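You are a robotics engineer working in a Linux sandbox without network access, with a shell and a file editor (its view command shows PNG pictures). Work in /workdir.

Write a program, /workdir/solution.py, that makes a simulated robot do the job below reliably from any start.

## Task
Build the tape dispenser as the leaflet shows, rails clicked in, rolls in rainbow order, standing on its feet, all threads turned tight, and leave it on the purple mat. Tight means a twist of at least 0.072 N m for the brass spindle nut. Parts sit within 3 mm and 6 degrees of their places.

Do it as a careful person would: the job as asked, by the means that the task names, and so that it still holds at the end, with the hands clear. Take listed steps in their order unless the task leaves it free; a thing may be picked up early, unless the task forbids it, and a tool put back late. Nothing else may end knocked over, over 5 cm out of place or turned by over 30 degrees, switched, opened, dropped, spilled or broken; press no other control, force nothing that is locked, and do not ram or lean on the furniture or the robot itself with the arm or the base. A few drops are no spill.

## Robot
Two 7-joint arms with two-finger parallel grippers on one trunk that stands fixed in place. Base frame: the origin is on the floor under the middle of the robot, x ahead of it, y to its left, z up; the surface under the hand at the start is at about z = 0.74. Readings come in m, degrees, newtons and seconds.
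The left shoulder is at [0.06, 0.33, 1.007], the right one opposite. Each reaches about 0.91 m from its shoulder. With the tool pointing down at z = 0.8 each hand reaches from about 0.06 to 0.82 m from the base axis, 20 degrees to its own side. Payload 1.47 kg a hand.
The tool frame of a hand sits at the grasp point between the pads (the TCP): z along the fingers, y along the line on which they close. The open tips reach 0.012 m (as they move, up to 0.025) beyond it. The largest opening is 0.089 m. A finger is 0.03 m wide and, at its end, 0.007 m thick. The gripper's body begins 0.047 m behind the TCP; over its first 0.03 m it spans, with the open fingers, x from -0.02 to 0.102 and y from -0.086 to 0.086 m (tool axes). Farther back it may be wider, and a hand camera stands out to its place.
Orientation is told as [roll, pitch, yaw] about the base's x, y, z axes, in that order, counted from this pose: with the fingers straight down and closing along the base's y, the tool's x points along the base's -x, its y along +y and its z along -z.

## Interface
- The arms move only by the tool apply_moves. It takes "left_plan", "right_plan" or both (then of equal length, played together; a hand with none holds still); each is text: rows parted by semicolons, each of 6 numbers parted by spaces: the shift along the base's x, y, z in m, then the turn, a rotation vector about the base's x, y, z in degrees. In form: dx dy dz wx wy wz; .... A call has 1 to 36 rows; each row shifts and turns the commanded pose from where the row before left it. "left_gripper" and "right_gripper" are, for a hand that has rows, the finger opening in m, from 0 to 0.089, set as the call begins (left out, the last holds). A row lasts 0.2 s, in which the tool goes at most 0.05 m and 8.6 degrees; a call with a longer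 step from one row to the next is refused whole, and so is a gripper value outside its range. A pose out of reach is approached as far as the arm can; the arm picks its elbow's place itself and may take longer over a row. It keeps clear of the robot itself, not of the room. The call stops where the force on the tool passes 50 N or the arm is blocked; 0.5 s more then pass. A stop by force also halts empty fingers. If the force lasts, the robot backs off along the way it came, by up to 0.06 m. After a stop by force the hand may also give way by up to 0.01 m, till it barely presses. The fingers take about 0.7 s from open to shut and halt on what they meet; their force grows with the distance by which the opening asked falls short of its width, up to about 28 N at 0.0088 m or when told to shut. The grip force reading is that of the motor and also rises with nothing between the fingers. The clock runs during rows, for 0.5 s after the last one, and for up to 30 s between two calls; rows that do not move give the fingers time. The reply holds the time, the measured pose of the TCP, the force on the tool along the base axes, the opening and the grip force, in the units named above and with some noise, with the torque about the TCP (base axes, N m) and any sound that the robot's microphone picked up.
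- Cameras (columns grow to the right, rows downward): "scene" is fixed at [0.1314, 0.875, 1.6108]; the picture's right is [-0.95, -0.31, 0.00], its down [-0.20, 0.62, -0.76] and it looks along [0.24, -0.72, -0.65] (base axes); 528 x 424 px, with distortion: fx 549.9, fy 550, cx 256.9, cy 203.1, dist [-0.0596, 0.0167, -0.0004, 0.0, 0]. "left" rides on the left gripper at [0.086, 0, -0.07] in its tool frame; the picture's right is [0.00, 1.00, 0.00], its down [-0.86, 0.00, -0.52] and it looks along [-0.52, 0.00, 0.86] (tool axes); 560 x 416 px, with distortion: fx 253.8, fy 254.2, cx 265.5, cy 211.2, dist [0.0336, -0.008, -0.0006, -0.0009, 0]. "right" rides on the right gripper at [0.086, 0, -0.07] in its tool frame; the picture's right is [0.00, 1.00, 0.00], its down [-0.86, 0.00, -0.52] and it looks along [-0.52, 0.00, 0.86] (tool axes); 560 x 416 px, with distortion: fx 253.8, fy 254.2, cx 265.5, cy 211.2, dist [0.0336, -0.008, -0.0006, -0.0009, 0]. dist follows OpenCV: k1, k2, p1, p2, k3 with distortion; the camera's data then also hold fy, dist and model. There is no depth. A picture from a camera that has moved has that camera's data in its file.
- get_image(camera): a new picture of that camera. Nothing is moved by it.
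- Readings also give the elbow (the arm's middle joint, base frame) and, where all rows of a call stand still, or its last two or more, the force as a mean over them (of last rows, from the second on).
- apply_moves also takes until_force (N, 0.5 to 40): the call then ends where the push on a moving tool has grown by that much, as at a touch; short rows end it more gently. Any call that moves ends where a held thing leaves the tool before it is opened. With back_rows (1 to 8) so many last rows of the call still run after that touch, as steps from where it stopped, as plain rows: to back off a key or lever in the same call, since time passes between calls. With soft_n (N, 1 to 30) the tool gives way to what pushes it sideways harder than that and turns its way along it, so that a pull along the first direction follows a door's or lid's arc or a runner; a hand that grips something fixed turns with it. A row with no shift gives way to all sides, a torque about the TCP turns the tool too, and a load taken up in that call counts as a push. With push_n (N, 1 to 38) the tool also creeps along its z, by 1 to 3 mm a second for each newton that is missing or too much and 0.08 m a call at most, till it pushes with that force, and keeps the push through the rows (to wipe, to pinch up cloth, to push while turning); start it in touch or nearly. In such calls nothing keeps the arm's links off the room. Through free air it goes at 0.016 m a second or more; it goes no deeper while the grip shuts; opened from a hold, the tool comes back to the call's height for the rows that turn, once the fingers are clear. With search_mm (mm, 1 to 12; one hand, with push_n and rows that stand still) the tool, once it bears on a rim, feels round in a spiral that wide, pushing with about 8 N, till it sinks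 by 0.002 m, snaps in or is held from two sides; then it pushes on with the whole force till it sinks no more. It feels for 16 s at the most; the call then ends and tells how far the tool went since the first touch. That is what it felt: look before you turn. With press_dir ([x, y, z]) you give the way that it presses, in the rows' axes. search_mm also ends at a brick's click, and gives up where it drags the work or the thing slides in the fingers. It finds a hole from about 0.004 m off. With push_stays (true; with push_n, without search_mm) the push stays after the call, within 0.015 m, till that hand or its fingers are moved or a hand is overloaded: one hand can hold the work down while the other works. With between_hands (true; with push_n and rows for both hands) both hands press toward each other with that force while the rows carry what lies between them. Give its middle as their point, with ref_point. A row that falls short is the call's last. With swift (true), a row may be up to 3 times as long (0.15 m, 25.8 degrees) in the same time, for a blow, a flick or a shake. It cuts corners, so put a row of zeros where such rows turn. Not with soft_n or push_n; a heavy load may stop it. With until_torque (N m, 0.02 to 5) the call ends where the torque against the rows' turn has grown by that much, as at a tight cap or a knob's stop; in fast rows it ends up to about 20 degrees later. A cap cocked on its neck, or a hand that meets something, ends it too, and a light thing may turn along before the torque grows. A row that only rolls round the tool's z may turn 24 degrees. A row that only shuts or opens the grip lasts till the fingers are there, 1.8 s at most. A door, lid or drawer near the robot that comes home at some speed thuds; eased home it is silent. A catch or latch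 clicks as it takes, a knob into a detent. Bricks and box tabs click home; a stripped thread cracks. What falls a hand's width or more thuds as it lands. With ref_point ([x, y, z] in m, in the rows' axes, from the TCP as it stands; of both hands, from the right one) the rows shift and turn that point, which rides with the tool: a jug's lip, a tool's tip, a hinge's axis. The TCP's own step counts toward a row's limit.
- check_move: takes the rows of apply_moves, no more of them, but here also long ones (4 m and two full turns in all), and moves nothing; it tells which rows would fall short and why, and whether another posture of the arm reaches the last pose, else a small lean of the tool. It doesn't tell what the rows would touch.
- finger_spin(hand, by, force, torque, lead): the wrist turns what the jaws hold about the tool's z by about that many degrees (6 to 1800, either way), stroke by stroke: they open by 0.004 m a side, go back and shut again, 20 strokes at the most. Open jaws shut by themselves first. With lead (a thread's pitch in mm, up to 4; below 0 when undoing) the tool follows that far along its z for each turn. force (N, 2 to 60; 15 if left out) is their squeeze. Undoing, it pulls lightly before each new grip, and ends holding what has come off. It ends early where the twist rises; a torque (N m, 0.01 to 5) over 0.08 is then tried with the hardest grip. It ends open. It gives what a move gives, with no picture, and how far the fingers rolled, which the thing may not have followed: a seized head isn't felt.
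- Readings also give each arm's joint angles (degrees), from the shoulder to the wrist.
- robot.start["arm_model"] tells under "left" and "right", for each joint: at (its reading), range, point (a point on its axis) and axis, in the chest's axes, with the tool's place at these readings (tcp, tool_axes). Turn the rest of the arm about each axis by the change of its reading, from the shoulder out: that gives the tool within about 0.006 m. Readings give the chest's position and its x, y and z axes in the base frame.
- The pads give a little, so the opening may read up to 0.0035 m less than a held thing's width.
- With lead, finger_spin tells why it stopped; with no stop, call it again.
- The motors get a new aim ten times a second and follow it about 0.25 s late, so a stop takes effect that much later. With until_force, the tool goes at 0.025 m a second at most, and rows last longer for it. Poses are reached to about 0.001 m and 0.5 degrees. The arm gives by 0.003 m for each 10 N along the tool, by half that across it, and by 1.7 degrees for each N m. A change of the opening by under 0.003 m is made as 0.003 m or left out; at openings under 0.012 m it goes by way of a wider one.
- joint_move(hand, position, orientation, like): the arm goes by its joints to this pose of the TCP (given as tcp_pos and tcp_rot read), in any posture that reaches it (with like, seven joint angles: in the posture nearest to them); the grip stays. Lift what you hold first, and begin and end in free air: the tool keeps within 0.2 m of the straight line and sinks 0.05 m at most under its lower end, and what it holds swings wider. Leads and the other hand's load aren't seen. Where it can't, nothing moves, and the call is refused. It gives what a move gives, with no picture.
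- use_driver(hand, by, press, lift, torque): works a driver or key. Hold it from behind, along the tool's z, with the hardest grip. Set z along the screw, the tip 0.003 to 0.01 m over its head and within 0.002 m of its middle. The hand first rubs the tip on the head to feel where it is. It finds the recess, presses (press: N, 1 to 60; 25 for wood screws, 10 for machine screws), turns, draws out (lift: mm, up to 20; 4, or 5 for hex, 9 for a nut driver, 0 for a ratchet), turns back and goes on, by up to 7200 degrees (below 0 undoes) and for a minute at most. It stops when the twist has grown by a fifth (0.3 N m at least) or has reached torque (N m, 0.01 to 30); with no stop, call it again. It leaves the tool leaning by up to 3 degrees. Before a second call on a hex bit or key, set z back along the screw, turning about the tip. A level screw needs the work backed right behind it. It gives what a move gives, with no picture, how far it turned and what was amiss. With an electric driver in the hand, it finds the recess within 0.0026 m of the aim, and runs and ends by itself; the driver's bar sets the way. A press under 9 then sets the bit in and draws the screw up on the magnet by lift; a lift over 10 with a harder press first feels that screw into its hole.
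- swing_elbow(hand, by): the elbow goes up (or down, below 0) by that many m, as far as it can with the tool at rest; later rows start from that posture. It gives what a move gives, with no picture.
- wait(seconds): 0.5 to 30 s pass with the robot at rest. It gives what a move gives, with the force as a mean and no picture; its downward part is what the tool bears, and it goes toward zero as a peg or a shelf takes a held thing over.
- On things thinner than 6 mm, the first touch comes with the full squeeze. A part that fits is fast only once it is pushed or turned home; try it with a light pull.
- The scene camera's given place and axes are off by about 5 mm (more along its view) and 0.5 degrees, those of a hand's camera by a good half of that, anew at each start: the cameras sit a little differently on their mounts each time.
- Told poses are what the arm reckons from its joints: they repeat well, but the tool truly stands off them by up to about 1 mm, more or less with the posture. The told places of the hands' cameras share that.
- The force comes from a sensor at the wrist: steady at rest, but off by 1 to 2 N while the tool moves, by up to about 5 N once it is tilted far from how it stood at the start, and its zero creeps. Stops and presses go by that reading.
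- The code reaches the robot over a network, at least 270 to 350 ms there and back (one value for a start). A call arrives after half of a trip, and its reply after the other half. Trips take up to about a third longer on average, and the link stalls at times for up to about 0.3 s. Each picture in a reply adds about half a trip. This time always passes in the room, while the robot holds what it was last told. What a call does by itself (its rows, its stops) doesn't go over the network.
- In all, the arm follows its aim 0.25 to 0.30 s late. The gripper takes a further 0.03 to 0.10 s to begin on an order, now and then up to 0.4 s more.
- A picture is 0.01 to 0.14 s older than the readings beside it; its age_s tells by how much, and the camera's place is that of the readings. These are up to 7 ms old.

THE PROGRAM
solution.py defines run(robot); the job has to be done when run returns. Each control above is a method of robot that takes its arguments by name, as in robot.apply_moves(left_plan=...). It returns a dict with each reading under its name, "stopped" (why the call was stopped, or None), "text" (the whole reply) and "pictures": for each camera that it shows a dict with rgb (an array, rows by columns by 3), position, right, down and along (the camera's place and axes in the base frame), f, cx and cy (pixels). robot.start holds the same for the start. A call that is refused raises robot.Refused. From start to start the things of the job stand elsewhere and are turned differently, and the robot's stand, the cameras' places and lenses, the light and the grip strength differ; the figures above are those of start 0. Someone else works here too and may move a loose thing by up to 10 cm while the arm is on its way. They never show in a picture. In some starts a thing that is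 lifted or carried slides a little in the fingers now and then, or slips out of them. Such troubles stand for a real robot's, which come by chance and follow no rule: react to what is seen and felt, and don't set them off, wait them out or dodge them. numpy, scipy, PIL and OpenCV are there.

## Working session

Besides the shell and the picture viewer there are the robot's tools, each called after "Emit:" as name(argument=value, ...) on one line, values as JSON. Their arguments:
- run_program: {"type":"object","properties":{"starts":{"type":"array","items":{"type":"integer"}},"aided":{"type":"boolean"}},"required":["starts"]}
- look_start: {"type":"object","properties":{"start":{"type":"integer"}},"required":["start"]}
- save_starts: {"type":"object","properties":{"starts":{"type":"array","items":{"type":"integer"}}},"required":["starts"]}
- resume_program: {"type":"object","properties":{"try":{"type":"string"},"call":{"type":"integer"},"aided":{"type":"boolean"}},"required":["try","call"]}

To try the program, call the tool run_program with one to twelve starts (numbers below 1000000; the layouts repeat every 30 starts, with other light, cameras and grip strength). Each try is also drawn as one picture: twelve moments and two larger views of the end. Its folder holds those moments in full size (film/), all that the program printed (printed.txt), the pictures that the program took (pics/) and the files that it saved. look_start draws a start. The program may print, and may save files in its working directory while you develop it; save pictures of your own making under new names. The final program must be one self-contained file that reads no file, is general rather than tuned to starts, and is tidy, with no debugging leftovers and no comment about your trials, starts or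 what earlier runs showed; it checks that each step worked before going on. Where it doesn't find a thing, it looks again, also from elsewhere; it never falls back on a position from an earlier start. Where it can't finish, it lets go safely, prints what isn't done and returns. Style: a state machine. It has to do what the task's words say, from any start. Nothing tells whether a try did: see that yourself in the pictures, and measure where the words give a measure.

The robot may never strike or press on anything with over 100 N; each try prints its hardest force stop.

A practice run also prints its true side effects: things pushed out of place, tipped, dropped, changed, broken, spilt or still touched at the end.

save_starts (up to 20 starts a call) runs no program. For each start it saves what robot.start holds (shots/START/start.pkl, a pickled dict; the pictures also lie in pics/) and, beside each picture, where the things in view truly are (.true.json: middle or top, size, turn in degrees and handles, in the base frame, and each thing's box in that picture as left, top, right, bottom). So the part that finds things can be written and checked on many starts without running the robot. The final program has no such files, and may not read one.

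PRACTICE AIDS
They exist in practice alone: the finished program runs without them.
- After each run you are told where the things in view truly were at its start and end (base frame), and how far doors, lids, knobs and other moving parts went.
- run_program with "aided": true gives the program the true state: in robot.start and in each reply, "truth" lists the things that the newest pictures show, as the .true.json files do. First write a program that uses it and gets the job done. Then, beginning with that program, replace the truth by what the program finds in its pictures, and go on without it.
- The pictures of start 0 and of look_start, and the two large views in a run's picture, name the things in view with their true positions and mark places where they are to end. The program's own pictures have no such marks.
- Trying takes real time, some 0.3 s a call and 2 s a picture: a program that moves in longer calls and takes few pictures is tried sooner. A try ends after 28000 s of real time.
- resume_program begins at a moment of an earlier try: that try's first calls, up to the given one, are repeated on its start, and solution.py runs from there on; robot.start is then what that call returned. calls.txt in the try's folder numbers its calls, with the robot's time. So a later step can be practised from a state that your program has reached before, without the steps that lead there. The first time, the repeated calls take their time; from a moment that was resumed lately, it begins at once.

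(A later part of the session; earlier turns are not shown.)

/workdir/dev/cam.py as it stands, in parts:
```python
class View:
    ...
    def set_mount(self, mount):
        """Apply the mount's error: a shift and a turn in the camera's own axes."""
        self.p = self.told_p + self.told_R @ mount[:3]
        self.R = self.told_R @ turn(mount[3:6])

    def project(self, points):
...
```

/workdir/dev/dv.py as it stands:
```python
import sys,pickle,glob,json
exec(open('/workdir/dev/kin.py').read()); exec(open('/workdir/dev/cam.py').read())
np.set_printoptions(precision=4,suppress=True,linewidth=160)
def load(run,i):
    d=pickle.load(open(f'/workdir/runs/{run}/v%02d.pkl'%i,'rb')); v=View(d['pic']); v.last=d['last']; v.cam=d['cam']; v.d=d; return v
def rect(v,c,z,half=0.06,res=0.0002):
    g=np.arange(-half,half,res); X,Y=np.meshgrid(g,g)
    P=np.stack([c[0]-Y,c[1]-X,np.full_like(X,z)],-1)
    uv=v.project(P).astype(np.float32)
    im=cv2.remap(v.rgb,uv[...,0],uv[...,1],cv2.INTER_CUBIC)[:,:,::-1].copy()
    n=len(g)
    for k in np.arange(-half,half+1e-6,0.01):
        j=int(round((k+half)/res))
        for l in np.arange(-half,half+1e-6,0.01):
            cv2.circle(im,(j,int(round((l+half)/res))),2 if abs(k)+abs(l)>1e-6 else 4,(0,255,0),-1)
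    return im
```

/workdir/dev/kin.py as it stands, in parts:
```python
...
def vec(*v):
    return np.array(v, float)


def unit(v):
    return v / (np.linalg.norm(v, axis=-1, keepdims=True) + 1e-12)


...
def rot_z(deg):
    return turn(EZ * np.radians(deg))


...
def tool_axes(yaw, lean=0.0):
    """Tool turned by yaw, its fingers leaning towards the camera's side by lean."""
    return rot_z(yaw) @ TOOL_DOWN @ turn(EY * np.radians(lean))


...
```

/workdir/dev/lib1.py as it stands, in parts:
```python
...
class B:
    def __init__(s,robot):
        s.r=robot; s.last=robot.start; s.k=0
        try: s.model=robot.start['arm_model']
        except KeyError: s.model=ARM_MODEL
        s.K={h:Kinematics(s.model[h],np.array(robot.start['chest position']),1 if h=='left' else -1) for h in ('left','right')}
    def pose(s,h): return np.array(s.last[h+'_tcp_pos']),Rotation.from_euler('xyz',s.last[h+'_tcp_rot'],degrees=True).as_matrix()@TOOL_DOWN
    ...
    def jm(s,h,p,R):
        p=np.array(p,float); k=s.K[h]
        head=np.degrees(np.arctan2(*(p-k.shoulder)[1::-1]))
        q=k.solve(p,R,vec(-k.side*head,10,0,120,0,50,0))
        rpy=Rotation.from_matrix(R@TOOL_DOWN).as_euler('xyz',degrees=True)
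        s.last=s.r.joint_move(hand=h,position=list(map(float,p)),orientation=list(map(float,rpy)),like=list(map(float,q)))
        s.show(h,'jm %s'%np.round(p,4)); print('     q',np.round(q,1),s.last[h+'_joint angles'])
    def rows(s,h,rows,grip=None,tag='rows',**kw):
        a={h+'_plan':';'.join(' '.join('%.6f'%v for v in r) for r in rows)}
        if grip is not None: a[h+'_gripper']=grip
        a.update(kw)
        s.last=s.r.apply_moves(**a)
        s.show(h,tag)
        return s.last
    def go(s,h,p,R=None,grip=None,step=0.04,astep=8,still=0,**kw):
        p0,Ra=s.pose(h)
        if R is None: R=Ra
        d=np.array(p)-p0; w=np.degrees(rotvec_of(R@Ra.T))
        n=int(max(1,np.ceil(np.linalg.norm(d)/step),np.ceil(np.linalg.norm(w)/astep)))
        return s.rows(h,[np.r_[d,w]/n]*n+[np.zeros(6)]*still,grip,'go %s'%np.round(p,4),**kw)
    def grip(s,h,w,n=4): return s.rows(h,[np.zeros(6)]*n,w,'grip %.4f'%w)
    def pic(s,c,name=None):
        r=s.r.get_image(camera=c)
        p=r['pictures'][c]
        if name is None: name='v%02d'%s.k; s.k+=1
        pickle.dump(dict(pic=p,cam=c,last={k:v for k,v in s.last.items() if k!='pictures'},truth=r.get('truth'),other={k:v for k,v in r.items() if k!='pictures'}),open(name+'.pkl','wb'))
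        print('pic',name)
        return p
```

View /tmp/a.png

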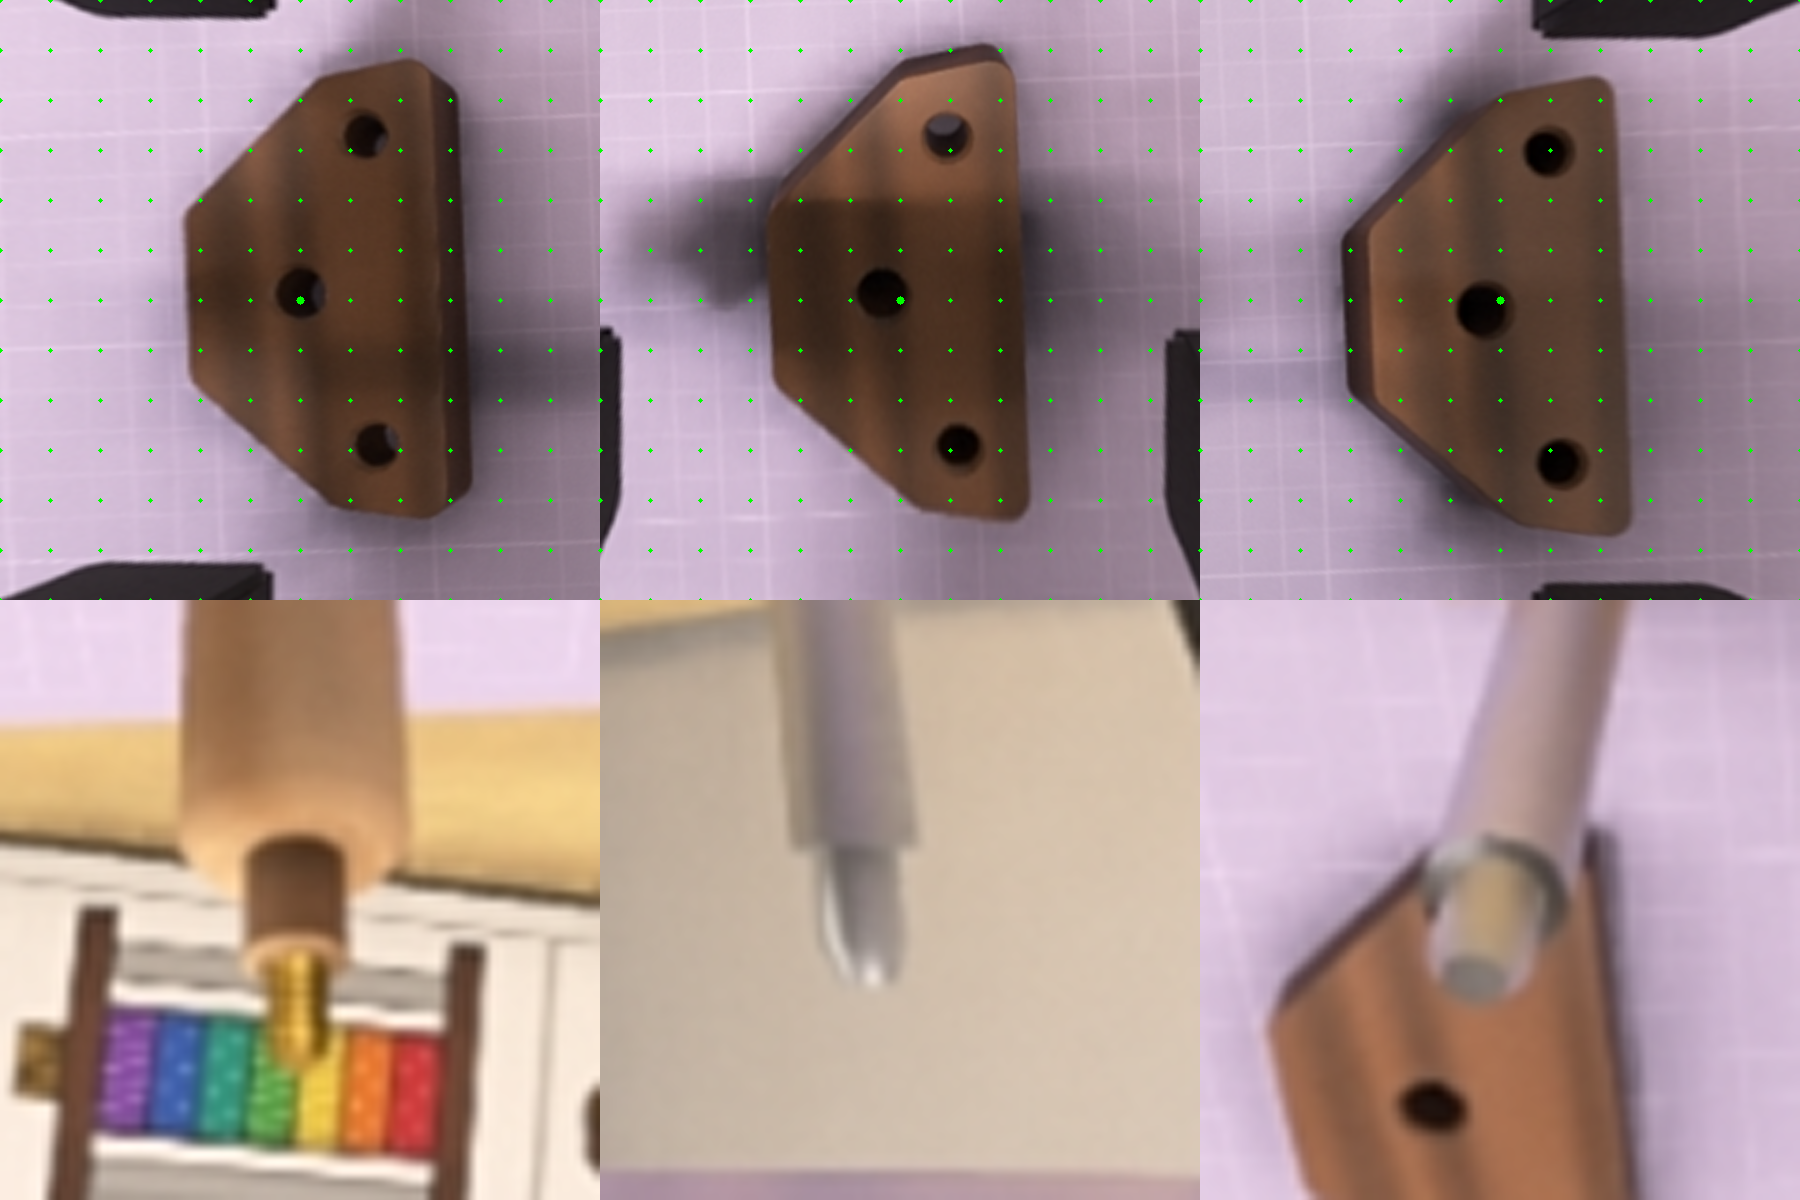

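```bash
cd /workdir && cat > dev/fit.py <<'E'
from scipy.spatial import ConvexHull


def ring(r, z, at=(0.0, 0.0), n=40):
    a = np.arange(n) * 2 * np.pi / n
    return np.c_[at[0] + r * np.cos(a), at[1] + r * np.sin(a), np.full(n, z)]


class Solid:
    """A convex piece of a part. key is the colour step met on leaving it (None: any step)."""

    def __init__(self, vertices, key=None, flat=False, weight=1.0):
        self.vertices, self.key, self.flat, self.weight = vertices, key, flat, weight
        self.planes = None if flat else np.unique(np.round(ConvexHull(vertices).equations, 6), axis=0)

    def span(self, eye, points):
        """Where the rays from eye (0) through points (1) enter and leave this solid."""
        a = self.planes[:, :3] @ eye + self.planes[:, 3] + 1e-4
        b = (points - eye) @ self.planes[:, :3].T
        t = -a / np.where(np.abs(b) < 1e-12, 1e-12, b)
        return np.where(b < 0, t, -np.inf).max(1), np.where(b >= 0, t, np.inf).min(1)


def lathe(profile, at=(0.0, 0.0), **kw):
    return Solid(np.vstack([ring(r, z, at) for r, z in profile]), **kw)


def disc(r, z, at=(0.0, 0.0), **kw):
    return Solid(ring(r, z, at), flat=True, **kw)


def prism(outline, z0, z1, **kw):
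    return Solid(np.vstack([np.c_[outline, np.full(len(outline), z)] for z in (z0, z1)]), **kw)
E
cat > dev/geo_fit.py <<'E'
exec(open('/workdir/dev/dv.py').read()); exec(open('/workdir/dev/fit.py').read())
from scipy.ndimage import gaussian_filter1d
from scipy.optimize import least_squares
def rounded(corners,radii,n=5):
    out=[]
    for i,c in enumerate(corners):
        a=unit(corners[i-1]-c); b=unit(corners[(i+1)%len(corners)]-c); r=radii[i]
        half=np.arccos(a@b)/2; o=c+unit(a+b)*r/np.sin(half)
        s=c+a*r/np.tan(half)-o; e=c+b*r/np.tan(half)-o
        for t in np.linspace(0,1,n): out.append(o+r*unit(s*(1-t)+e*t))
    return np.array(out)
G0=dict(yb=-27.6,yt=22.4,xb=46.5,xs=42.5,ys=-4.5,xt=16.5,rc=4.0,hx=31,hy=-14,hr=4.8,cr=5.2,sr=11,sz=118,sc=1.5,tr=4.5,tz=129,ur=2.6,uz=141,
  nr=10.5,nh=14,nc=0.8,rr=6,rz0=4,rz1=120,pr=4,pz=127,qr=2.3,qz=130,bx=45,by=14,bh=36,rs=28,th=12)
def verts(g,name):
    g={k:v/1000 for k,v in g.items()}
    if name in('plate','frame'):
        c=np.array([[-g['xb'],g['yb']],[g['xb'],g['yb']],[g['xs'],g['ys']],[g['xt'],g['yt']],[-g['xt'],g['yt']],[-g['xs'],g['ys']]])
        o=rounded(c,[g['rc']]*6)
        S=[(np.vstack([np.c_[o,np.full(len(o),z)] for z in (0,g['th'])]),0)]
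        S+=[(ring(g['hr'],g['th'],(s*g['hx'],g['hy'])),1) for s in(-1,1)]
        if name=='plate': S.append((ring(g['cr'],g['th']),1))
        else:
            L=lambda pr:(np.vstack([ring(r,z) for r,z in pr]),0)
            S+=[L([(g['sr'],g['th']),(g['sr'],g['sz']-g['sc']),(g['sr']-g['sc'],g['sz'])]),L([(g['tr'],g['sz']),(g['tr'],g['tz']-0.001),(g['tr']-0.001,g['tz'])]),L([(g['ur'],g['tz']),(g['ur'],g['uz']-0.001),(g['ur']-0.001,g['uz'])])]
        return S
    if name=='nut': return [(np.vstack([ring(r,z) for r,z in [(g['nr'],0),(g['nr'],g['nh']-g['nc']),(g['nr']-g['nc'],g['nh'])]]),0)]
    if name=='block':
        o=np.array([[-g['by'],-g['bx']],[g['by'],-g['bx']],[g['by'],g['bx']],[-g['by'],g['bx']]])
        S=[(np.vstack([np.c_[o,np.full(4,z)] for z in (0,g['bh'])]),0)]
        for s in(-1,1):
            at=(0,s*g['rs'])
            S.append((np.vstack([ring(r,z,at) for r,z in [(g['rr'],g['bh']),(g['rr'],g['rz1'])]]),0))
            S.append((np.vstack([ring(r,z,at) for r,z in [(g['pr'],g['rz1']),(g['pr'],g['pz']),(g['qr'],g['qz'])]]),0))
        return S
def samples(v,S,R,p,others):
    eye=(v.p-p)@R; sol=[Solid(x,flat=bool(f)) for x,f in S]; out=[]
    for k,s in enumerate(sol):
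        uv=v.project(s.vertices@R.T+p)
        c=(s.vertices@R.T+p-v.p)@v.R
        if c[:,2].min()<0.02: continue
        h=cv2.convexHull((c[:,:2]/c[:,2:]*1000).astype(np.float32),returnPoints=False)[:,0]
        h2=np.roll(h,-1); L=np.linalg.norm(uv[h2]-uv[h],axis=1); cum=np.r_[0,np.cumsum(L)]
        t=np.arange(1,cum[-1],2.0); i=np.searchsorted(cum,t)-1; f=(t-cum[i])/L[i]
        P=s.vertices[h[i]]*(1-f[:,None])+s.vertices[h2[i]]*f[:,None]
        T=unit(uv[h2[i]]-uv[h[i]]); N=np.c_[T[:,1],-T[:,0]]
        ok=np.ones(len(P),bool)
        for j,o in enumerate(sol):
            if j==k or o.flat: continue
            a,b=o.span(eye,P); hit=a<b
            ok&=~(hit&(a<0.995)) if s.flat else ~hit
        U=v.project(P@R.T+p); ok&=(U>8).all(1)&(U<v.size-9).all(1)
        ui=np.clip(np.round(U).astype(int),0,v.size.astype(int)-1); ok&=~v.hide[ui[:,1],ui[:,0]]
        out+= [(k,a,b,ff,n,u) for a,b,ff,n,u in zip(h[i][ok],h2[i][ok],f[ok],N[ok],U[ok])]
    return out
def edges(v,U,N,rng,flat):
    t=np.arange(-rng-3,rng+3.01,0.25)
    Q=(U[:,None]+N[:,None]*t[None,:,None]).astype(np.float32)
    prof=cv2.remap(v.f,Q[...,0],Q[...,1],cv2.INTER_CUBIC)
    d=gaussian_filter1d(prof,2.5,axis=1,order=1)*4
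    m=np.linalg.norm(d,axis=2)
    m=np.where(flat[:,None],np.maximum(d.sum(2),0),m)
    sc=m*np.exp(-0.5*(t/(rng*1.0))**2)*(np.abs(t)<=rng)*((m>=np.roll(m,1,1))&(m>=np.roll(m,-1,1)))
    j=np.clip(sc.argmax(1),1,len(t)-2); r=np.arange(len(U))
    a,b,c=m[r,j-1],m[r,j],m[r,j+1]
    return t[j]+0.25*np.clip((a-c)/(2*(a-2*b+c)-1e-9),-1,1),np.where(sc[r,j]>0,b,0)
if __name__=='__main__':
    V=[load('005_start0',i) for i in range(18)]
    dark=np.median([v.rgb.max(2) for v in V],0)<70
    hide=cv2.dilate(dark.astype(np.uint8),np.ones((13,13)))>0; hide[385:]=True
    for v in V: v.hide=hide; v.f=v.rgb.astype(np.float32)
    jobs=[('frame',i) for i in (0,1,2,3,4,5,17)]+[('plate',i) for i in (6,7,8,9,13,11)]+[('nut',i) for i in (10,11,7,9,16)]+[('block',i) for i in (12,13,14,15,16)]
    names=['frame','plate','nut','block']
    keys=[k for k in G0 if k not in('rz0','sc','nc','th','nh','uz','bh','qz')]
    x=np.r_[np.zeros(6),[0.432,-0.177,2,0.752, 0.389,-0.358,2,0.752, 0.404,-0.477,0,0.752, 0.512,-0.4225,2,0.752],[G0[k] for k in keys]]
    x[:3]=[0.002,0,0]
    import sys
    def un(x):
        g=dict(G0); g.update(zip(keys,x[22:])); return g,{n:(rot_z(x[6+4*i+2]),vec(x[6+4*i],x[7+4*i],x[9+4*i])) for i,n in enumerate(names)}
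    scale=np.r_[[1e-3]*3,[2e-3]*3,[1e-3,1e-3,1,1e-3]*4,np.ones(len(keys))]
    x0=x.copy(); prior=np.r_[[1/3.]*3,[1/3.]*3,[.01,.01,.01,10]*4,np.ones(len(keys))*0.5]
    for it,rng in enumerate([10,8,6,4,3,2,2,1.5,1.5]):
        g,ps=un(x); obs=[]
        for n,i in jobs:
            v=V[i]; v.set_mount(x[:6]); S=verts(g,n); sm=samples(v,S,*ps[n],None)
            if not sm: continue
            k,a,b,f,N,U=map(np.array,zip(*sm)); off=np.r_[0,np.cumsum([len(s[0]) for s in S])]
            d,m=edges(v,U,N,rng,np.array([S[j][1] for j in k])>0); ok=m>5
            obs.append((n,i,(off[k]+a)[ok],(off[k]+b)[ok],f[ok],N[ok],(U+N*d[:,None])[ok],np.minimum(m[ok]/20,1)))
        def res(y,split=False):
            xx=y*scale; g,ps=un(xx); VV={n:np.vstack([s[0] for s in verts(g,n)])@ps[n][0].T+ps[n][1] for n in names}; r=[]
            for n,i,a,b,f,N,E,w in obs:
                V[i].set_mount(xx[:6]); r.append(((V[i].project(VV[n][a]*(1-f[:,None])+VV[n][b]*f[:,None])-E)*N).sum(1)*w)
            if split: return r
            return np.r_[np.concatenate(r),(y-x0/scale)*prior*(np.r_[np.ones(22),np.ones(len(keys))*(30 if it<3 else 1)])]
        x=least_squares(res,x/scale,loss='cauchy',f_scale=rng/4,max_nfev=8).x*scale
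    g,ps=un(x); print('mount',x[:3]*1000,np.degrees(x[3:6])); print(x[6:22].reshape(4,4)); print({k:round(float(v),2) for k,v in g.items()})
    print([(o[0],o[1],round(float(np.median(np.abs(r))),2)) for o,r in zip(obs,res(x/scale,True))])
    pickle.dump((x,g),open('/tmp/geo.pkl','wb'))
    tiles=[]
    for n,i in [('frame',0),('frame',4),('frame',17),('plate',7),('plate',8),('nut',10),('block',14),('block',16)]:
        v=V[i]; v.set_mount(x[:6]); sm=samples(v,verts(g,n),*ps[n],None); U=np.array([s[5] for s in sm]); c=np.round((U.max(0)+U.min(0))/2).astype(int); h=90; s=2.7
        im=cv2.resize(cv2.copyMakeBorder(v.rgb,h,h,h,h,0)[c[1]:c[1]+2*h,c[0]:c[0]+2*h,::-1],None,fx=s,fy=s,interpolation=cv2.INTER_CUBIC)
        for u in U: cv2.circle(im,tuple(np.round((u-c+h+0.5)*s-0.5).astype(int)),0,(0,255,0),-1)
        tiles.append(im)
    cv2.imwrite('/tmp/a.png',np.vstack([np.hstack(tiles[:4]),np.hstack(tiles[4:])]))
E
time python3 dev/geo_fit.py
```

```text
mount [ 1.0325 -0.3591 -7.2165] [-0.1511  0.2442 -0.1122]
[[  0.4311  -0.176    2.2384   0.752 ]
 [  0.3887  -0.3579   2.3951   0.752 ]
 [  0.4036  -0.4774 -21.625    0.7524]
 [  0.5114  -0.4229   2.3872   0.7517]]
{'yb': -29.73, 'yt': 23.73, 'xb': 49.65, 'xs': 45.79, 'ys': -6.1, 'xt': 17.81, 'rc': 4.5, 'hx': 33.18, 'hy': -15.08, 'hr': 5.16, 'cr': 5.77, 'sr': 11.41, 'sz': 118.19, 'sc': 1.5, 'tr': 4.9, 'tz': 131.62, 'ur': 2.86, 'uz': 141.0, 'nr': 10.64, 'nh': 14.0, 'nc': 0.8, 'rr': 5.97, 'rz0': 4.0, 'rz1': 119.66, 'pr': 3.9, 'pz': 127.02, 'qr': 2.69, 'qz': 130.0, 'bx': 49.78, 'by': 14.83, 'bh': 36.0, 'rs': 28.06, 'th': 12.0}
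[('frame', 0, 0.32), ('frame', 1, 0.2), ('frame', 2, 0.23), ('frame', 3, 0.15), ('frame', 4, 0.18), ('frame', 5, 0.17), ('frame', 17, 0.18), ('plate', 6, 0.26), ('plate', 7, 0.25), ('plate', 8, 0.16), ('plate', 9, 0.24), ('plate', 13, 0.34), ('plate', 11, 0.15), ('nut', 10, 0.29), ('nut', 11, 0.19), ('nut', 7, 0.44), ('nut', 9, 0.17), ('nut', 16, 0.29), ('block', 12, 0.14), ('block', 13, 0.13), ('block', 14, 0.15), ('block', 15, 0.15), ('block', 16, 0.12)]
real	0m13.006s
user	0m19.042s
sys	0m0.275s
```

View /tmp/a.png

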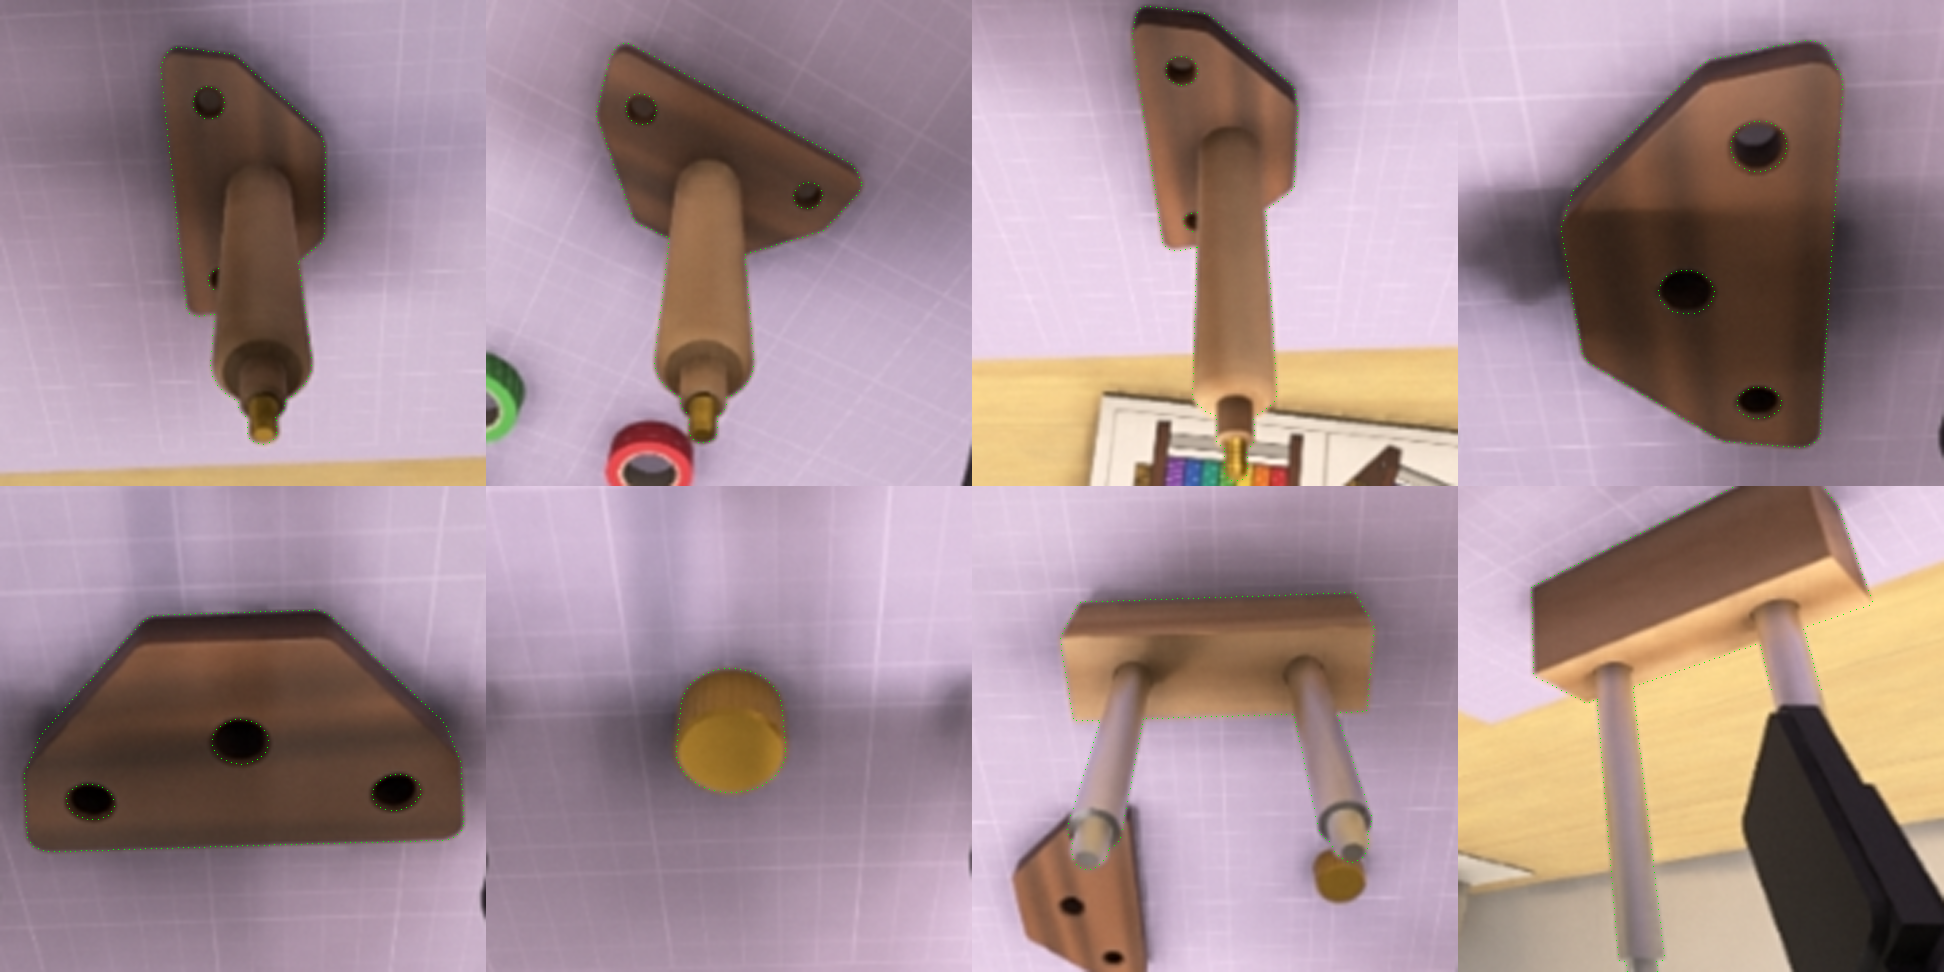

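```bash
cd /workdir && python3 - <<'E'
import pickle
s=pickle.load(open('shots/0/start.pkl','rb'))
open('dev/model0.py','w').write('ARM_MODEL='+repr(s['arm_model'])+'\n')
E
cat > dev/e4.py <<'E'
def run(robot):
    b=B(robot)
    Z=np.zeros(6); h='right'
    F=vec(0.4311,-0.176,0.752); RF=rot_z(2.3); Bk=vec(0.5114,-0.4229,0.752)
    b.jm('left',[0.30,0.42,1.0],tool_axes(180))
    for k,(s,yaw) in enumerate(((1,-205),(-1,-300))):
        r=Bk+RF@vec(0,s*0.028,0)
        b.jm(h,r+vec(0,0,0.19),tool_axes(-180))
        b.go(h,r+vec(0,0,0.115),tool_axes(-180),grip=0.035,still=2)
        b.pic(h)
        b.grip(h,0.0,5)
        b.pic(h)
        b.go(h,r+vec(0,0,0.125),step=0.005,still=2)
        b.go(h,r+vec(0,0,0.19),step=0.02,still=2)
        b.pic(h)
        t=F+RF@vec(s*0.033,-0.015,0)
        b.go(h,t+vec(0,-0.06,0.19),tool_axes(yaw))
        b.go(h,t+vec(0,0,0.19),tool_axes(yaw))
        b.go(h,t+vec(0,0,0.128),tool_axes(yaw),still=2)
        b.pic(h)
        b.rows(h,[vec(0,0,-0.002,0,0,0)]*10,until_force=4)
        b.rows(h,[Z]*3)
        b.pic(h)
        for i in range(3):
            b.rows(h,[vec(0,0,-0.002,0,0,0)]*10,until_force=8)
            b.rows(h,[Z]*3)
        b.pic(h)
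        b.rows(h,[vec(0,0,0.001,0,0,0)]*6+[Z]*3)
        b.grip(h,0.03,4)
        b.go(h,t+vec(0,0,0.19))
        b.pic(h)
E
cat dev/kin.py dev/model0.py dev/lib1.py dev/e4.py > solution.py
```

```text
(no output)
```

Emit:
run_program(starts=[0], aided=true)

```text
start 0: the program ran to its end; ended at 80 s after 53 calls; force stops 0; side effects: none; picture: runs/006_start0/film.png
truly, at the start (base frame, m): purple mat top [0.386, -0.177, 0.752], turned -88.0 degrees; dispenser frame middle [0.432, -0.179, 0.822], turned -88.0 degrees; red washi roll middle [0.386, -0.042, 0.759], turned 92.0 degrees; orange washi roll middle [0.465, 0.101, 0.759], turned 92.0 degrees; yellow washi roll middle [0.38, 0.098, 0.759], turned 92.0 degrees; green washi roll middle [0.471, -0.039, 0.759], turned 92.0 degrees; teal washi roll middle [0.468, 0.031, 0.759], turned 92.0 degrees; blue washi roll middle [0.377, 0.167, 0.759], turned 92.0 degrees; purple washi roll middle [0.462, 0.171, 0.759], turned 92.0 degrees; end plate middle [0.389, -0.36, 0.758], turned -88.0 degrees; tape rail middle [0.511, -0.395, 0.819], turned 92.0 degrees; tape rail middle [0.513, -0.45, 0.819], turned 92.0 degrees; brass spindle nut middle [0.404, -0.477, 0.759], turned 92.0 degrees; black washi roll middle [0.383, 0.028, 0.759], turned 92.0 degrees; purple project board middle [0.386, -0.177, 0.764], turned -88.0 degrees; dispenser leaflet middle [0.761, -0.065, 0.873], turned -102.0 degrees
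truly, at the end (base frame, m): purple mat top [0.387, -0.177, 0.752], turned -88.0 degrees; dispenser frame middle [0.43, -0.179, 0.822], turned -87.0 degrees; red washi roll middle [0.386, -0.042, 0.759], turned 92.0 degrees; orange washi roll middle [0.465, 0.101, 0.759], turned 92.0 degrees; yellow washi roll middle [0.38, 0.098, 0.759], turned 92.0 degrees; green washi roll middle [0.471, -0.039, 0.759], turned 92.0 degrees; teal washi roll middle [0.468, 0.031, 0.759], turned 92.0 degrees; blue washi roll middle [0.377, 0.167, 0.759], turned 92.0 degrees; purple washi roll middle [0.462, 0.171, 0.759], turned 92.0 degrees; end plate middle [0.389, -0.36, 0.758], turned -88.0 degrees; tape rail middle [0.464, -0.19, 0.82], turned 71.0 degrees; tape rail middle [0.397, -0.193, 0.82], turned -12.0 degrees; purple project board middle [0.387, -0.177, 0.764], turned -88.0 degrees; black washi roll middle [0.383, 0.028, 0.759], turned 92.0 degrees; dispenser leaflet middle [0.761, -0.065, 0.873], turned -102.0 degrees
he commanded pose now lies on the row's line, as far along as the tool got t 62.6 ["stopped in row 5 (right hand): the force on the tool changed by as much as was asked; the commanded pose now lies on the row's line, as far along as the tool got"]
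rows right [0.3991, -0.1926, 0.8748] [-0.1, 0.0, 60.3] F [-0.2, -0.1, 0.1] T [0.0, -0.04, 0.0] w 0.0115 27.9 None t 64.0 []
pic v11
rows right [0.3991, -0.1924, 0.8747] [-0.1, 0.0, 60.3] F [0.0, -0.1, 0.3] T [0.03, -0.04, 0.0] w 0.0115 27.9 stopped in row 4 (right hand): the force on the tool changed by as much as was asked; the commanded pose now lies on the row's line, as far along as the tool got t 66.0 ["stopped in row 4 (right hand): the force on the tool changed by as much as was asked; the commanded pose now lies on the row's line, as far along as the tool got"]
rows right [0.3991, -0.1924, 0.8747] [-0.1, 0.0, 60.3] F [-0.1, 0.1, 0.0] T [0.03, -0.06, 0.01] w 0.0115 27.8 None t 67.5 []
rows right [0.3995, -0.1919, 0.8741] [0.0, 0.0, 60.3] F [-0.7, 0.1, 0.7] T [-0.02, -0.04, 0.0] w 0.0115 28.3 stopped in row 4 (right hand): the force on the tool changed by as much as was asked; the commanded pose now lies on the row's line, as far along as the tool got t 69.1 ["stopped in row 4 (right hand): the force on the tool changed by as much as was asked; the commanded pose now lies on the row's line, as far along as the tool got"]
rows right [0.3987, -0.1923, 0.8744] [-0.1, 0.0, 60.3] F [-0.2, 0.4, 0.2] T [-0.04, -0.03, 0.0] w 0.0115 27.9 None t 70.5 []
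rows right [0.399, -0.1916, 0.8733] [0.0, 0.0, 60.3] F [-0.7, 0.6, 0.7] T [0.03, -0.02, 0.0] w 0.0115 28.1 stopped in row 4 (right hand): the force on the tool changed by as much as was asked; the commanded pose now lies on the row's line, as far along as the tool got t 72.2 ["stopped in row 4 (right hand): the force on the tool changed by as much as was asked; the commanded pose now lies on the row's line, as far along as the tool got"]
rows right [0.3992, -0.1925, 0.8733] [0.0, 0.0, 60.2] F [-0.6, 0.9, 0.5] T [0.0, -0.02, 0.0] w 0.0115 28.2 None t 73.6 []
pic v12
rows right [0.3985, -0.1927, 0.879] [-0.1, 0.0, 60.3] F [-0.1, 0.0, -0.2] T [-0.01, -0.01, 0.0] w 0.0115 28.0 None t 76.8 []
grip 0.0300 right [0.3984, -0.1927, 0.8789] [-0.1, 0.0, 59.9] F [0.0, -0.1, 0.1] T [0.02, -0.01, 0.0] w 0.0295 0.1 None t 78.6 []
go [ 0.3987 -0.1923  0.942 ] right [0.3988, -0.1931, 0.9421] [-0.1, 0.0, 59.9] F [0.2, 0.1, -0.5] T [-0.02, 0.04, 0.0] w 0.0295 0.1 None t 79.8 []
pic v13
```

```bash
cd /workdir && sed -i "s/^        print(tag,h,L.*/        extra=[e[:150] for e in extra if not e.startswith('stopped in row')]\n        print(tag,h[0],L[h+'_tcp_pos'],L[h+'_tcp_rot'],'F',L[h+'_wrist_force'],'T',L[h+'_torque'],'w',L[h+'_width'],L[h+'_grip_force'],(L['stopped'] or '')[:75],'t',L['time'],extra or '')/" dev/lib1.py; grep -v '^     q' runs/006_start0/printed.txt | sed 's/stopped in row \(.\).* t /STOP\1 t /; s/\["stopped.*//' | cut -c1-190 | head -36; cat >> dev/dv.py <<'E'
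def sheet(run,idx,cols=3,s=1.0,out='/tmp/a.png',crop=None):
    ims=[load(run,i).rgb[:,:,::-1] for i in idx]
    if crop: ims=[i[crop[1]:crop[3],crop[0]:crop[2]] for i in ims]
    ims=[cv2.putText(cv2.resize(i,None,fx=s,fy=s,interpolation=cv2.INTER_CUBIC),str(k),(4,16),0,0.6,(0,255,0),2) for i,k in zip(ims,idx)]
    while len(ims)%cols: ims.append(ims[0]*0)
    cv2.imwrite(out,np.vstack([np.hstack(ims[i:i+cols]) for i in range(0,len(ims),cols)]))
E
python3 -c "
exec(open('/workdir/dev/dv.py').read()); sheet('006_start0',[0,1,2,3,4,5,6,10],4,1.5,crop=(150,60,400,416))"
```

```text
jm [0.3  0.42 1.  ] left [0.2993, 0.4202, 0.9998] [0.0, 0.1, -179.8] F [-0.3, -0.3, -0.1] T [0.04, -0.04, 0.0] w 0.0888 0.1 None t 3.5 []
jm [ 0.5103 -0.3949  0.942 ] right [0.5104, -0.3954, 0.9418] [0.0, 0.2, -179.9] F [-0.4, -0.2, 0.0] T [0.03, -0.07, 0.0] w 0.0888 0.0 None t 7.2 []
go [ 0.5103 -0.3949  0.867 ] right [0.5101, -0.3939, 0.8671] [-0.1, 0.0, -180.0] F [0.2, -0.3, -0.1] T [0.05, 0.03, 0.01] w 0.0348 0.0 None t 8.9 []
pic v00
grip 0.0000 right [0.51, -0.3942, 0.8673] [0.0, -0.2, 180.0] F [-0.1, 0.0, 0.0] T [-0.02, -0.01, -0.01] w 0.012 28.0 None t 11.8 []
pic v01
go [ 0.5103 -0.3949  0.877 ] right [0.5104, -0.3951, 0.8771] [0.0, -0.2, 180.0] F [0.0, 0.6, -0.5] T [-0.04, 0.01, -0.01] w 0.012 27.7 None t 14.0 []
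go [ 0.5103 -0.3949  0.942 ] right [0.5102, -0.395, 0.9417] [0.0, -0.2, 180.0] F [0.0, 0.0, -0.2] T [-0.01, 0.0, 0.0] w 0.012 28.1 None t 16.0 []
pic v02
go [ 0.4647 -0.2497  0.942 ] right [0.4643, -0.2503, 0.9421] [0.1, 0.1, 154.9] F [0.2, 0.0, -0.4] T [-0.02, 0.02, 0.01] w 0.012 28.2 None t 18.2 []
go [ 0.4647 -0.1897  0.942 ] right [0.4651, -0.189, 0.9424] [-0.1, 0.0, 155.1] F [-0.2, 0.3, -0.2] T [-0.04, -0.03, 0.01] w 0.012 28.3 None t 19.5 []
go [ 0.4647 -0.1897  0.88  ] right [0.4641, -0.19, 0.8798] [-0.2, -0.1, 155.1] F [-0.1, 0.0, -0.1] T [-0.02, -0.01, 0.0] w 0.012 28.3 None t 21.1 []
pic v03
rows right [0.4643, -0.1903, 0.8687] [-0.2, -0.1, 155.1] F [0.1, 0.1, 0.7] T [-0.04, 0.01, -0.01] w 0.012 28.1 STOP7 t 23.9 
rows right [0.4643, -0.1902, 0.8687] [-0.2, -0.1, 155.1] F [0.2, 0.2, 0.5] T [-0.05, 0.04, -0.01] w 0.012 27.6 None t 25.4 []
pic v04
rows right [0.4655, -0.1901, 0.8685] [-0.2, -0.1, 155.1] F [-0.1, 0.4, 0.8] T [-0.06, -0.04, 0.0] w 0.012 27.9 STOP4 t 27.6 
rows right [0.4645, -0.1906, 0.8687] [-0.2, 0.0, 155.1] F [0.4, 0.0, 0.1] T [-0.02, -0.04, 0.0] w 0.012 28.0 None t 29.0 []
rows right [0.4646, -0.1906, 0.8686] [-0.2, -0.1, 155.1] F [-0.2, 0.0, 1.0] T [-0.02, -0.01, 0.0] w 0.012 27.9 STOP4 t 30.7 
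rows right [0.4647, -0.1906, 0.8686] [-0.2, -0.1, 155.1] F [-0.2, -0.2, 0.7] T [0.02, -0.02, 0.0] w 0.012 27.7 None t 32.2 []
rows right [0.4655, -0.1903, 0.8687] [-0.1, -0.1, 155.1] F [-0.3, -0.3, 1.0] T [-0.01, 0.01, 0.01] w 0.012 27.5 STOP4 t 33.9 
rows right [0.4645, -0.1905, 0.8687] [-0.2, -0.1, 155.1] F [0.3, -0.2, -0.2] T [0.04, -0.03, 0.0] w 0.012 27.5 None t 35.3 []
pic v05
rows right [0.4647, -0.1901, 0.8738] [-0.2, -0.1, 155.1] F [0.2, 0.3, -0.2] T [-0.05, 0.03, 0.0] w 0.012 27.8 None t 38.4 []
grip 0.0300 right [0.4647, -0.19, 0.8748] [-0.2, -0.1, 155.1] F [0.1, -0.1, 0.2] T [0.01, 0.02, 0.0] w 0.0295 0.0 None t 40.3 []
go [ 0.4647 -0.1897  0.942 ] right [0.4643, -0.1902, 0.9411] [-0.2, -0.1, 155.0] F [0.1, -0.4, -0.4] T [0.05, 0.03, 0.0] w 0.0295 0.1 None t 41.5 []
pic v06
jm [ 0.5125 -0.4509  0.942 ] right [0.5123, -0.4518, 0.942] [0.0, 0.1, -180.0] F [0.1, 0.0, 0.0] T [-0.01, 0.02, 0.0] w 0.0295 0.1 None t 44.3 []
go [ 0.5125 -0.4509  0.867 ] right [0.5125, -0.45, 0.8669] [0.0, -0.1, -180.0] F [0.0, 0.1, 0.0] T [-0.02, 0.02, -0.01] w 0.0343 0.2 None t 46.0 []
pic v07
grip 0.0000 right [0.5125, -0.45, 0.8671] [0.0, -0.1, -180.0] F [0.0, 0.2, -0.1] T [-0.05, 0.01, -0.01] w 0.012 28.1 None t 48.7 []
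pic v08
go [ 0.5125 -0.4509  0.877 ] right [0.5129, -0.451, 0.8772] [-0.1, -0.1, -180.0] F [-0.1, 0.7, 0.3] T [0.03, -0.01, 0.0] w 0.012 28.3 None t 50.8 []
go [ 0.5125 -0.4509  0.942 ] right [0.5123, -0.4507, 0.9415] [0.0, -0.1, -180.0] F [-0.1, 0.1, -0.2] T [-0.03, -0.01, 0.0] w 0.012 28.2 None t 52.9 []
pic v09
go [ 0.3987 -0.2523  0.942 ] right [0.3981, -0.2525, 0.9414] [0.2, -0.1, 59.8] F [-0.4, -0.3, -0.7] T [0.03, -0.06, -0.01] w 0.0115 28.0 None t 57.4 []
```

View /tmp/a.png

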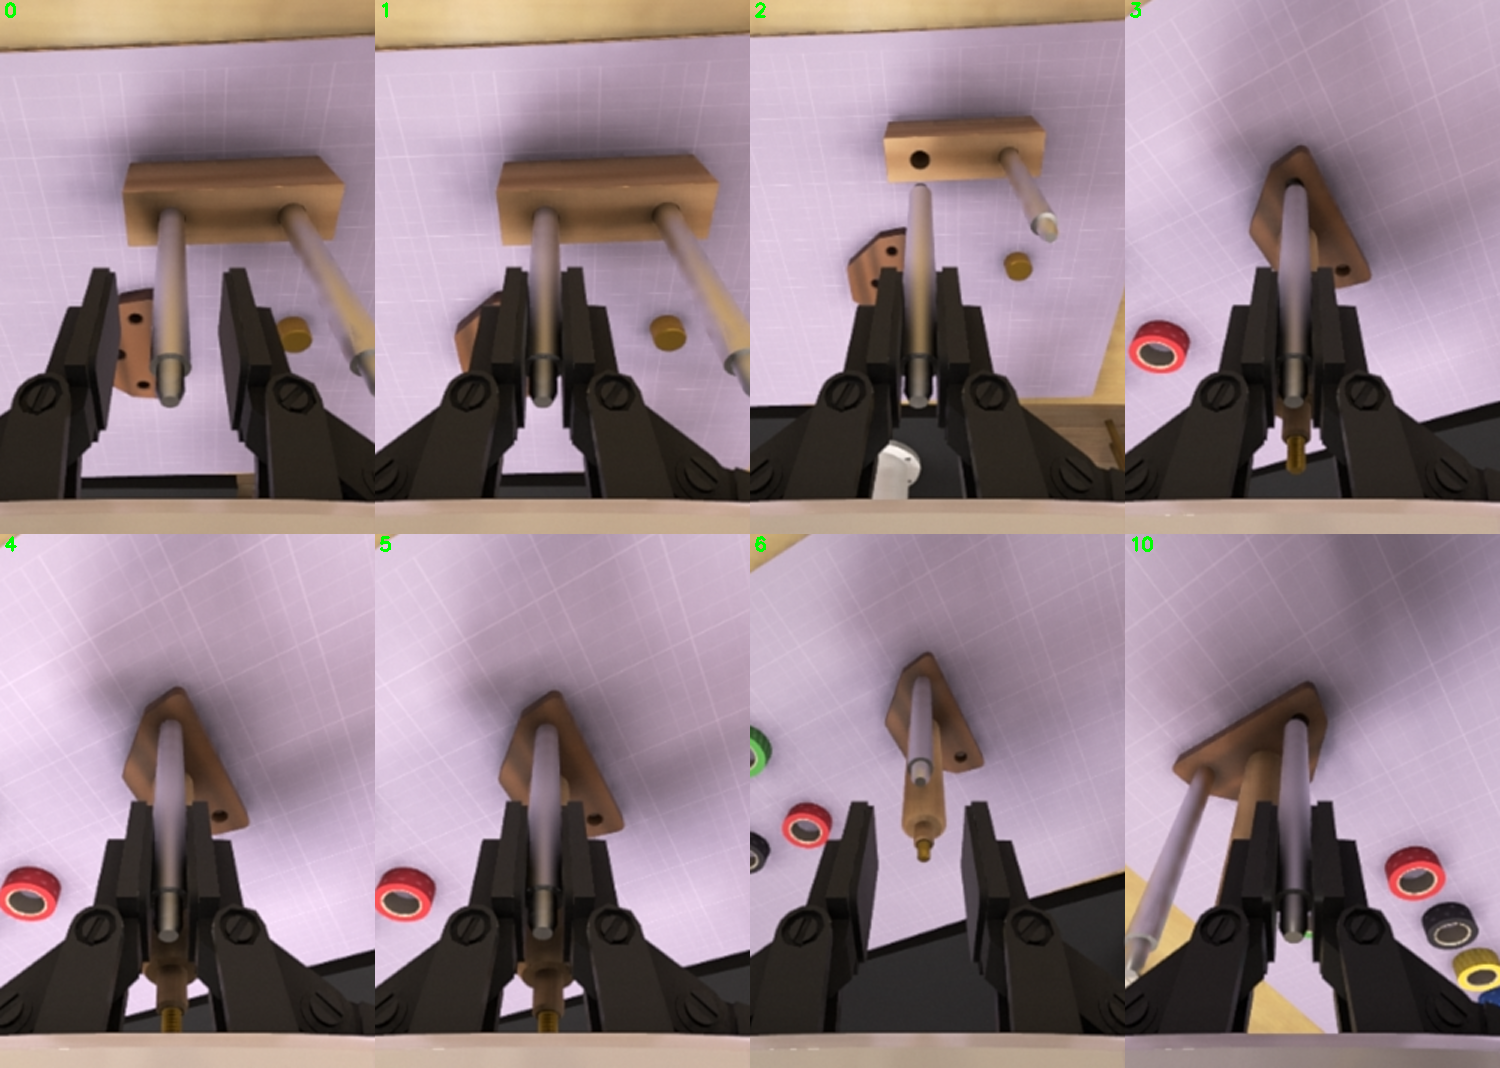

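```bash
cd /workdir && sed -n '14,20p;40,44p' runs/006_start0/calls.txt; cat > dev/e5.py <<'E'
def run(robot):
    b=B(robot)
    Z=np.zeros(6); h='right'
    F=vec(0.4311,-0.176,0.752); RF=rot_z(2.3); Bk=vec(0.5114,-0.4229,0.752)
    for f in (12,16,20,25,30,35):
        L=b.rows(h,[vec(0,0,-0.002,0,0,0)]*12,until_force=f)
        if 'click' in L['text']: print(L['text']); break
    b.rows(h,[Z]*3)
    b.rows(h,[vec(0,0,0.001,0,0,0)]*2+[Z]*3)
    b.grip(h,0.03,4)
    b.go(h,b.pose(h)[0]+vec(0,0,0.07))
    b.pic(h)
    s=-1;yaw=-300
    r=Bk+RF@vec(0,s*0.028,0)
    b.jm(h,r+vec(0,0,0.19),tool_axes(-180))
    b.go(h,r+vec(0,0,0.115),tool_axes(-180),grip=0.035,still=2)
    b.grip(h,0.0,5)
    b.go(h,r+vec(0,0,0.19),step=0.02,still=2)
    t=F+RF@vec(s*0.033,-0.015,0)
    b.go(h,t+vec(0,-0.06,0.19),tool_axes(yaw))
    b.go(h,t+vec(0,0,0.19),tool_axes(yaw))
    b.go(h,t+vec(0.002,0,0.126),tool_axes(yaw),still=2)
    b.pic(h)
    L=b.rows(h,[Z]*3,push_n=30,search_mm=4); print(L['text'])
    b.rows(h,[Z]*3)
    b.pic(h)
    b.grip(h,0.03,4)
    b.go(h,t+vec(0,0,0.19))
    b.pic(h)
E
cat dev/kin.py dev/model0.py dev/lib1.py dev/e5.py > solution.py
```

```text
14 23.9 s apply_moves
15 25.4 s apply_moves
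16 25.7 s get_image
17 27.6 s apply_moves
18 29.0 s apply_moves
19 30.7 s apply_moves
20 32.2 s apply_moves
40 62.6 s apply_moves
41 64.0 s apply_moves
42 64.3 s get_image
43 66.0 s apply_moves
44 67.5 s apply_moves
```

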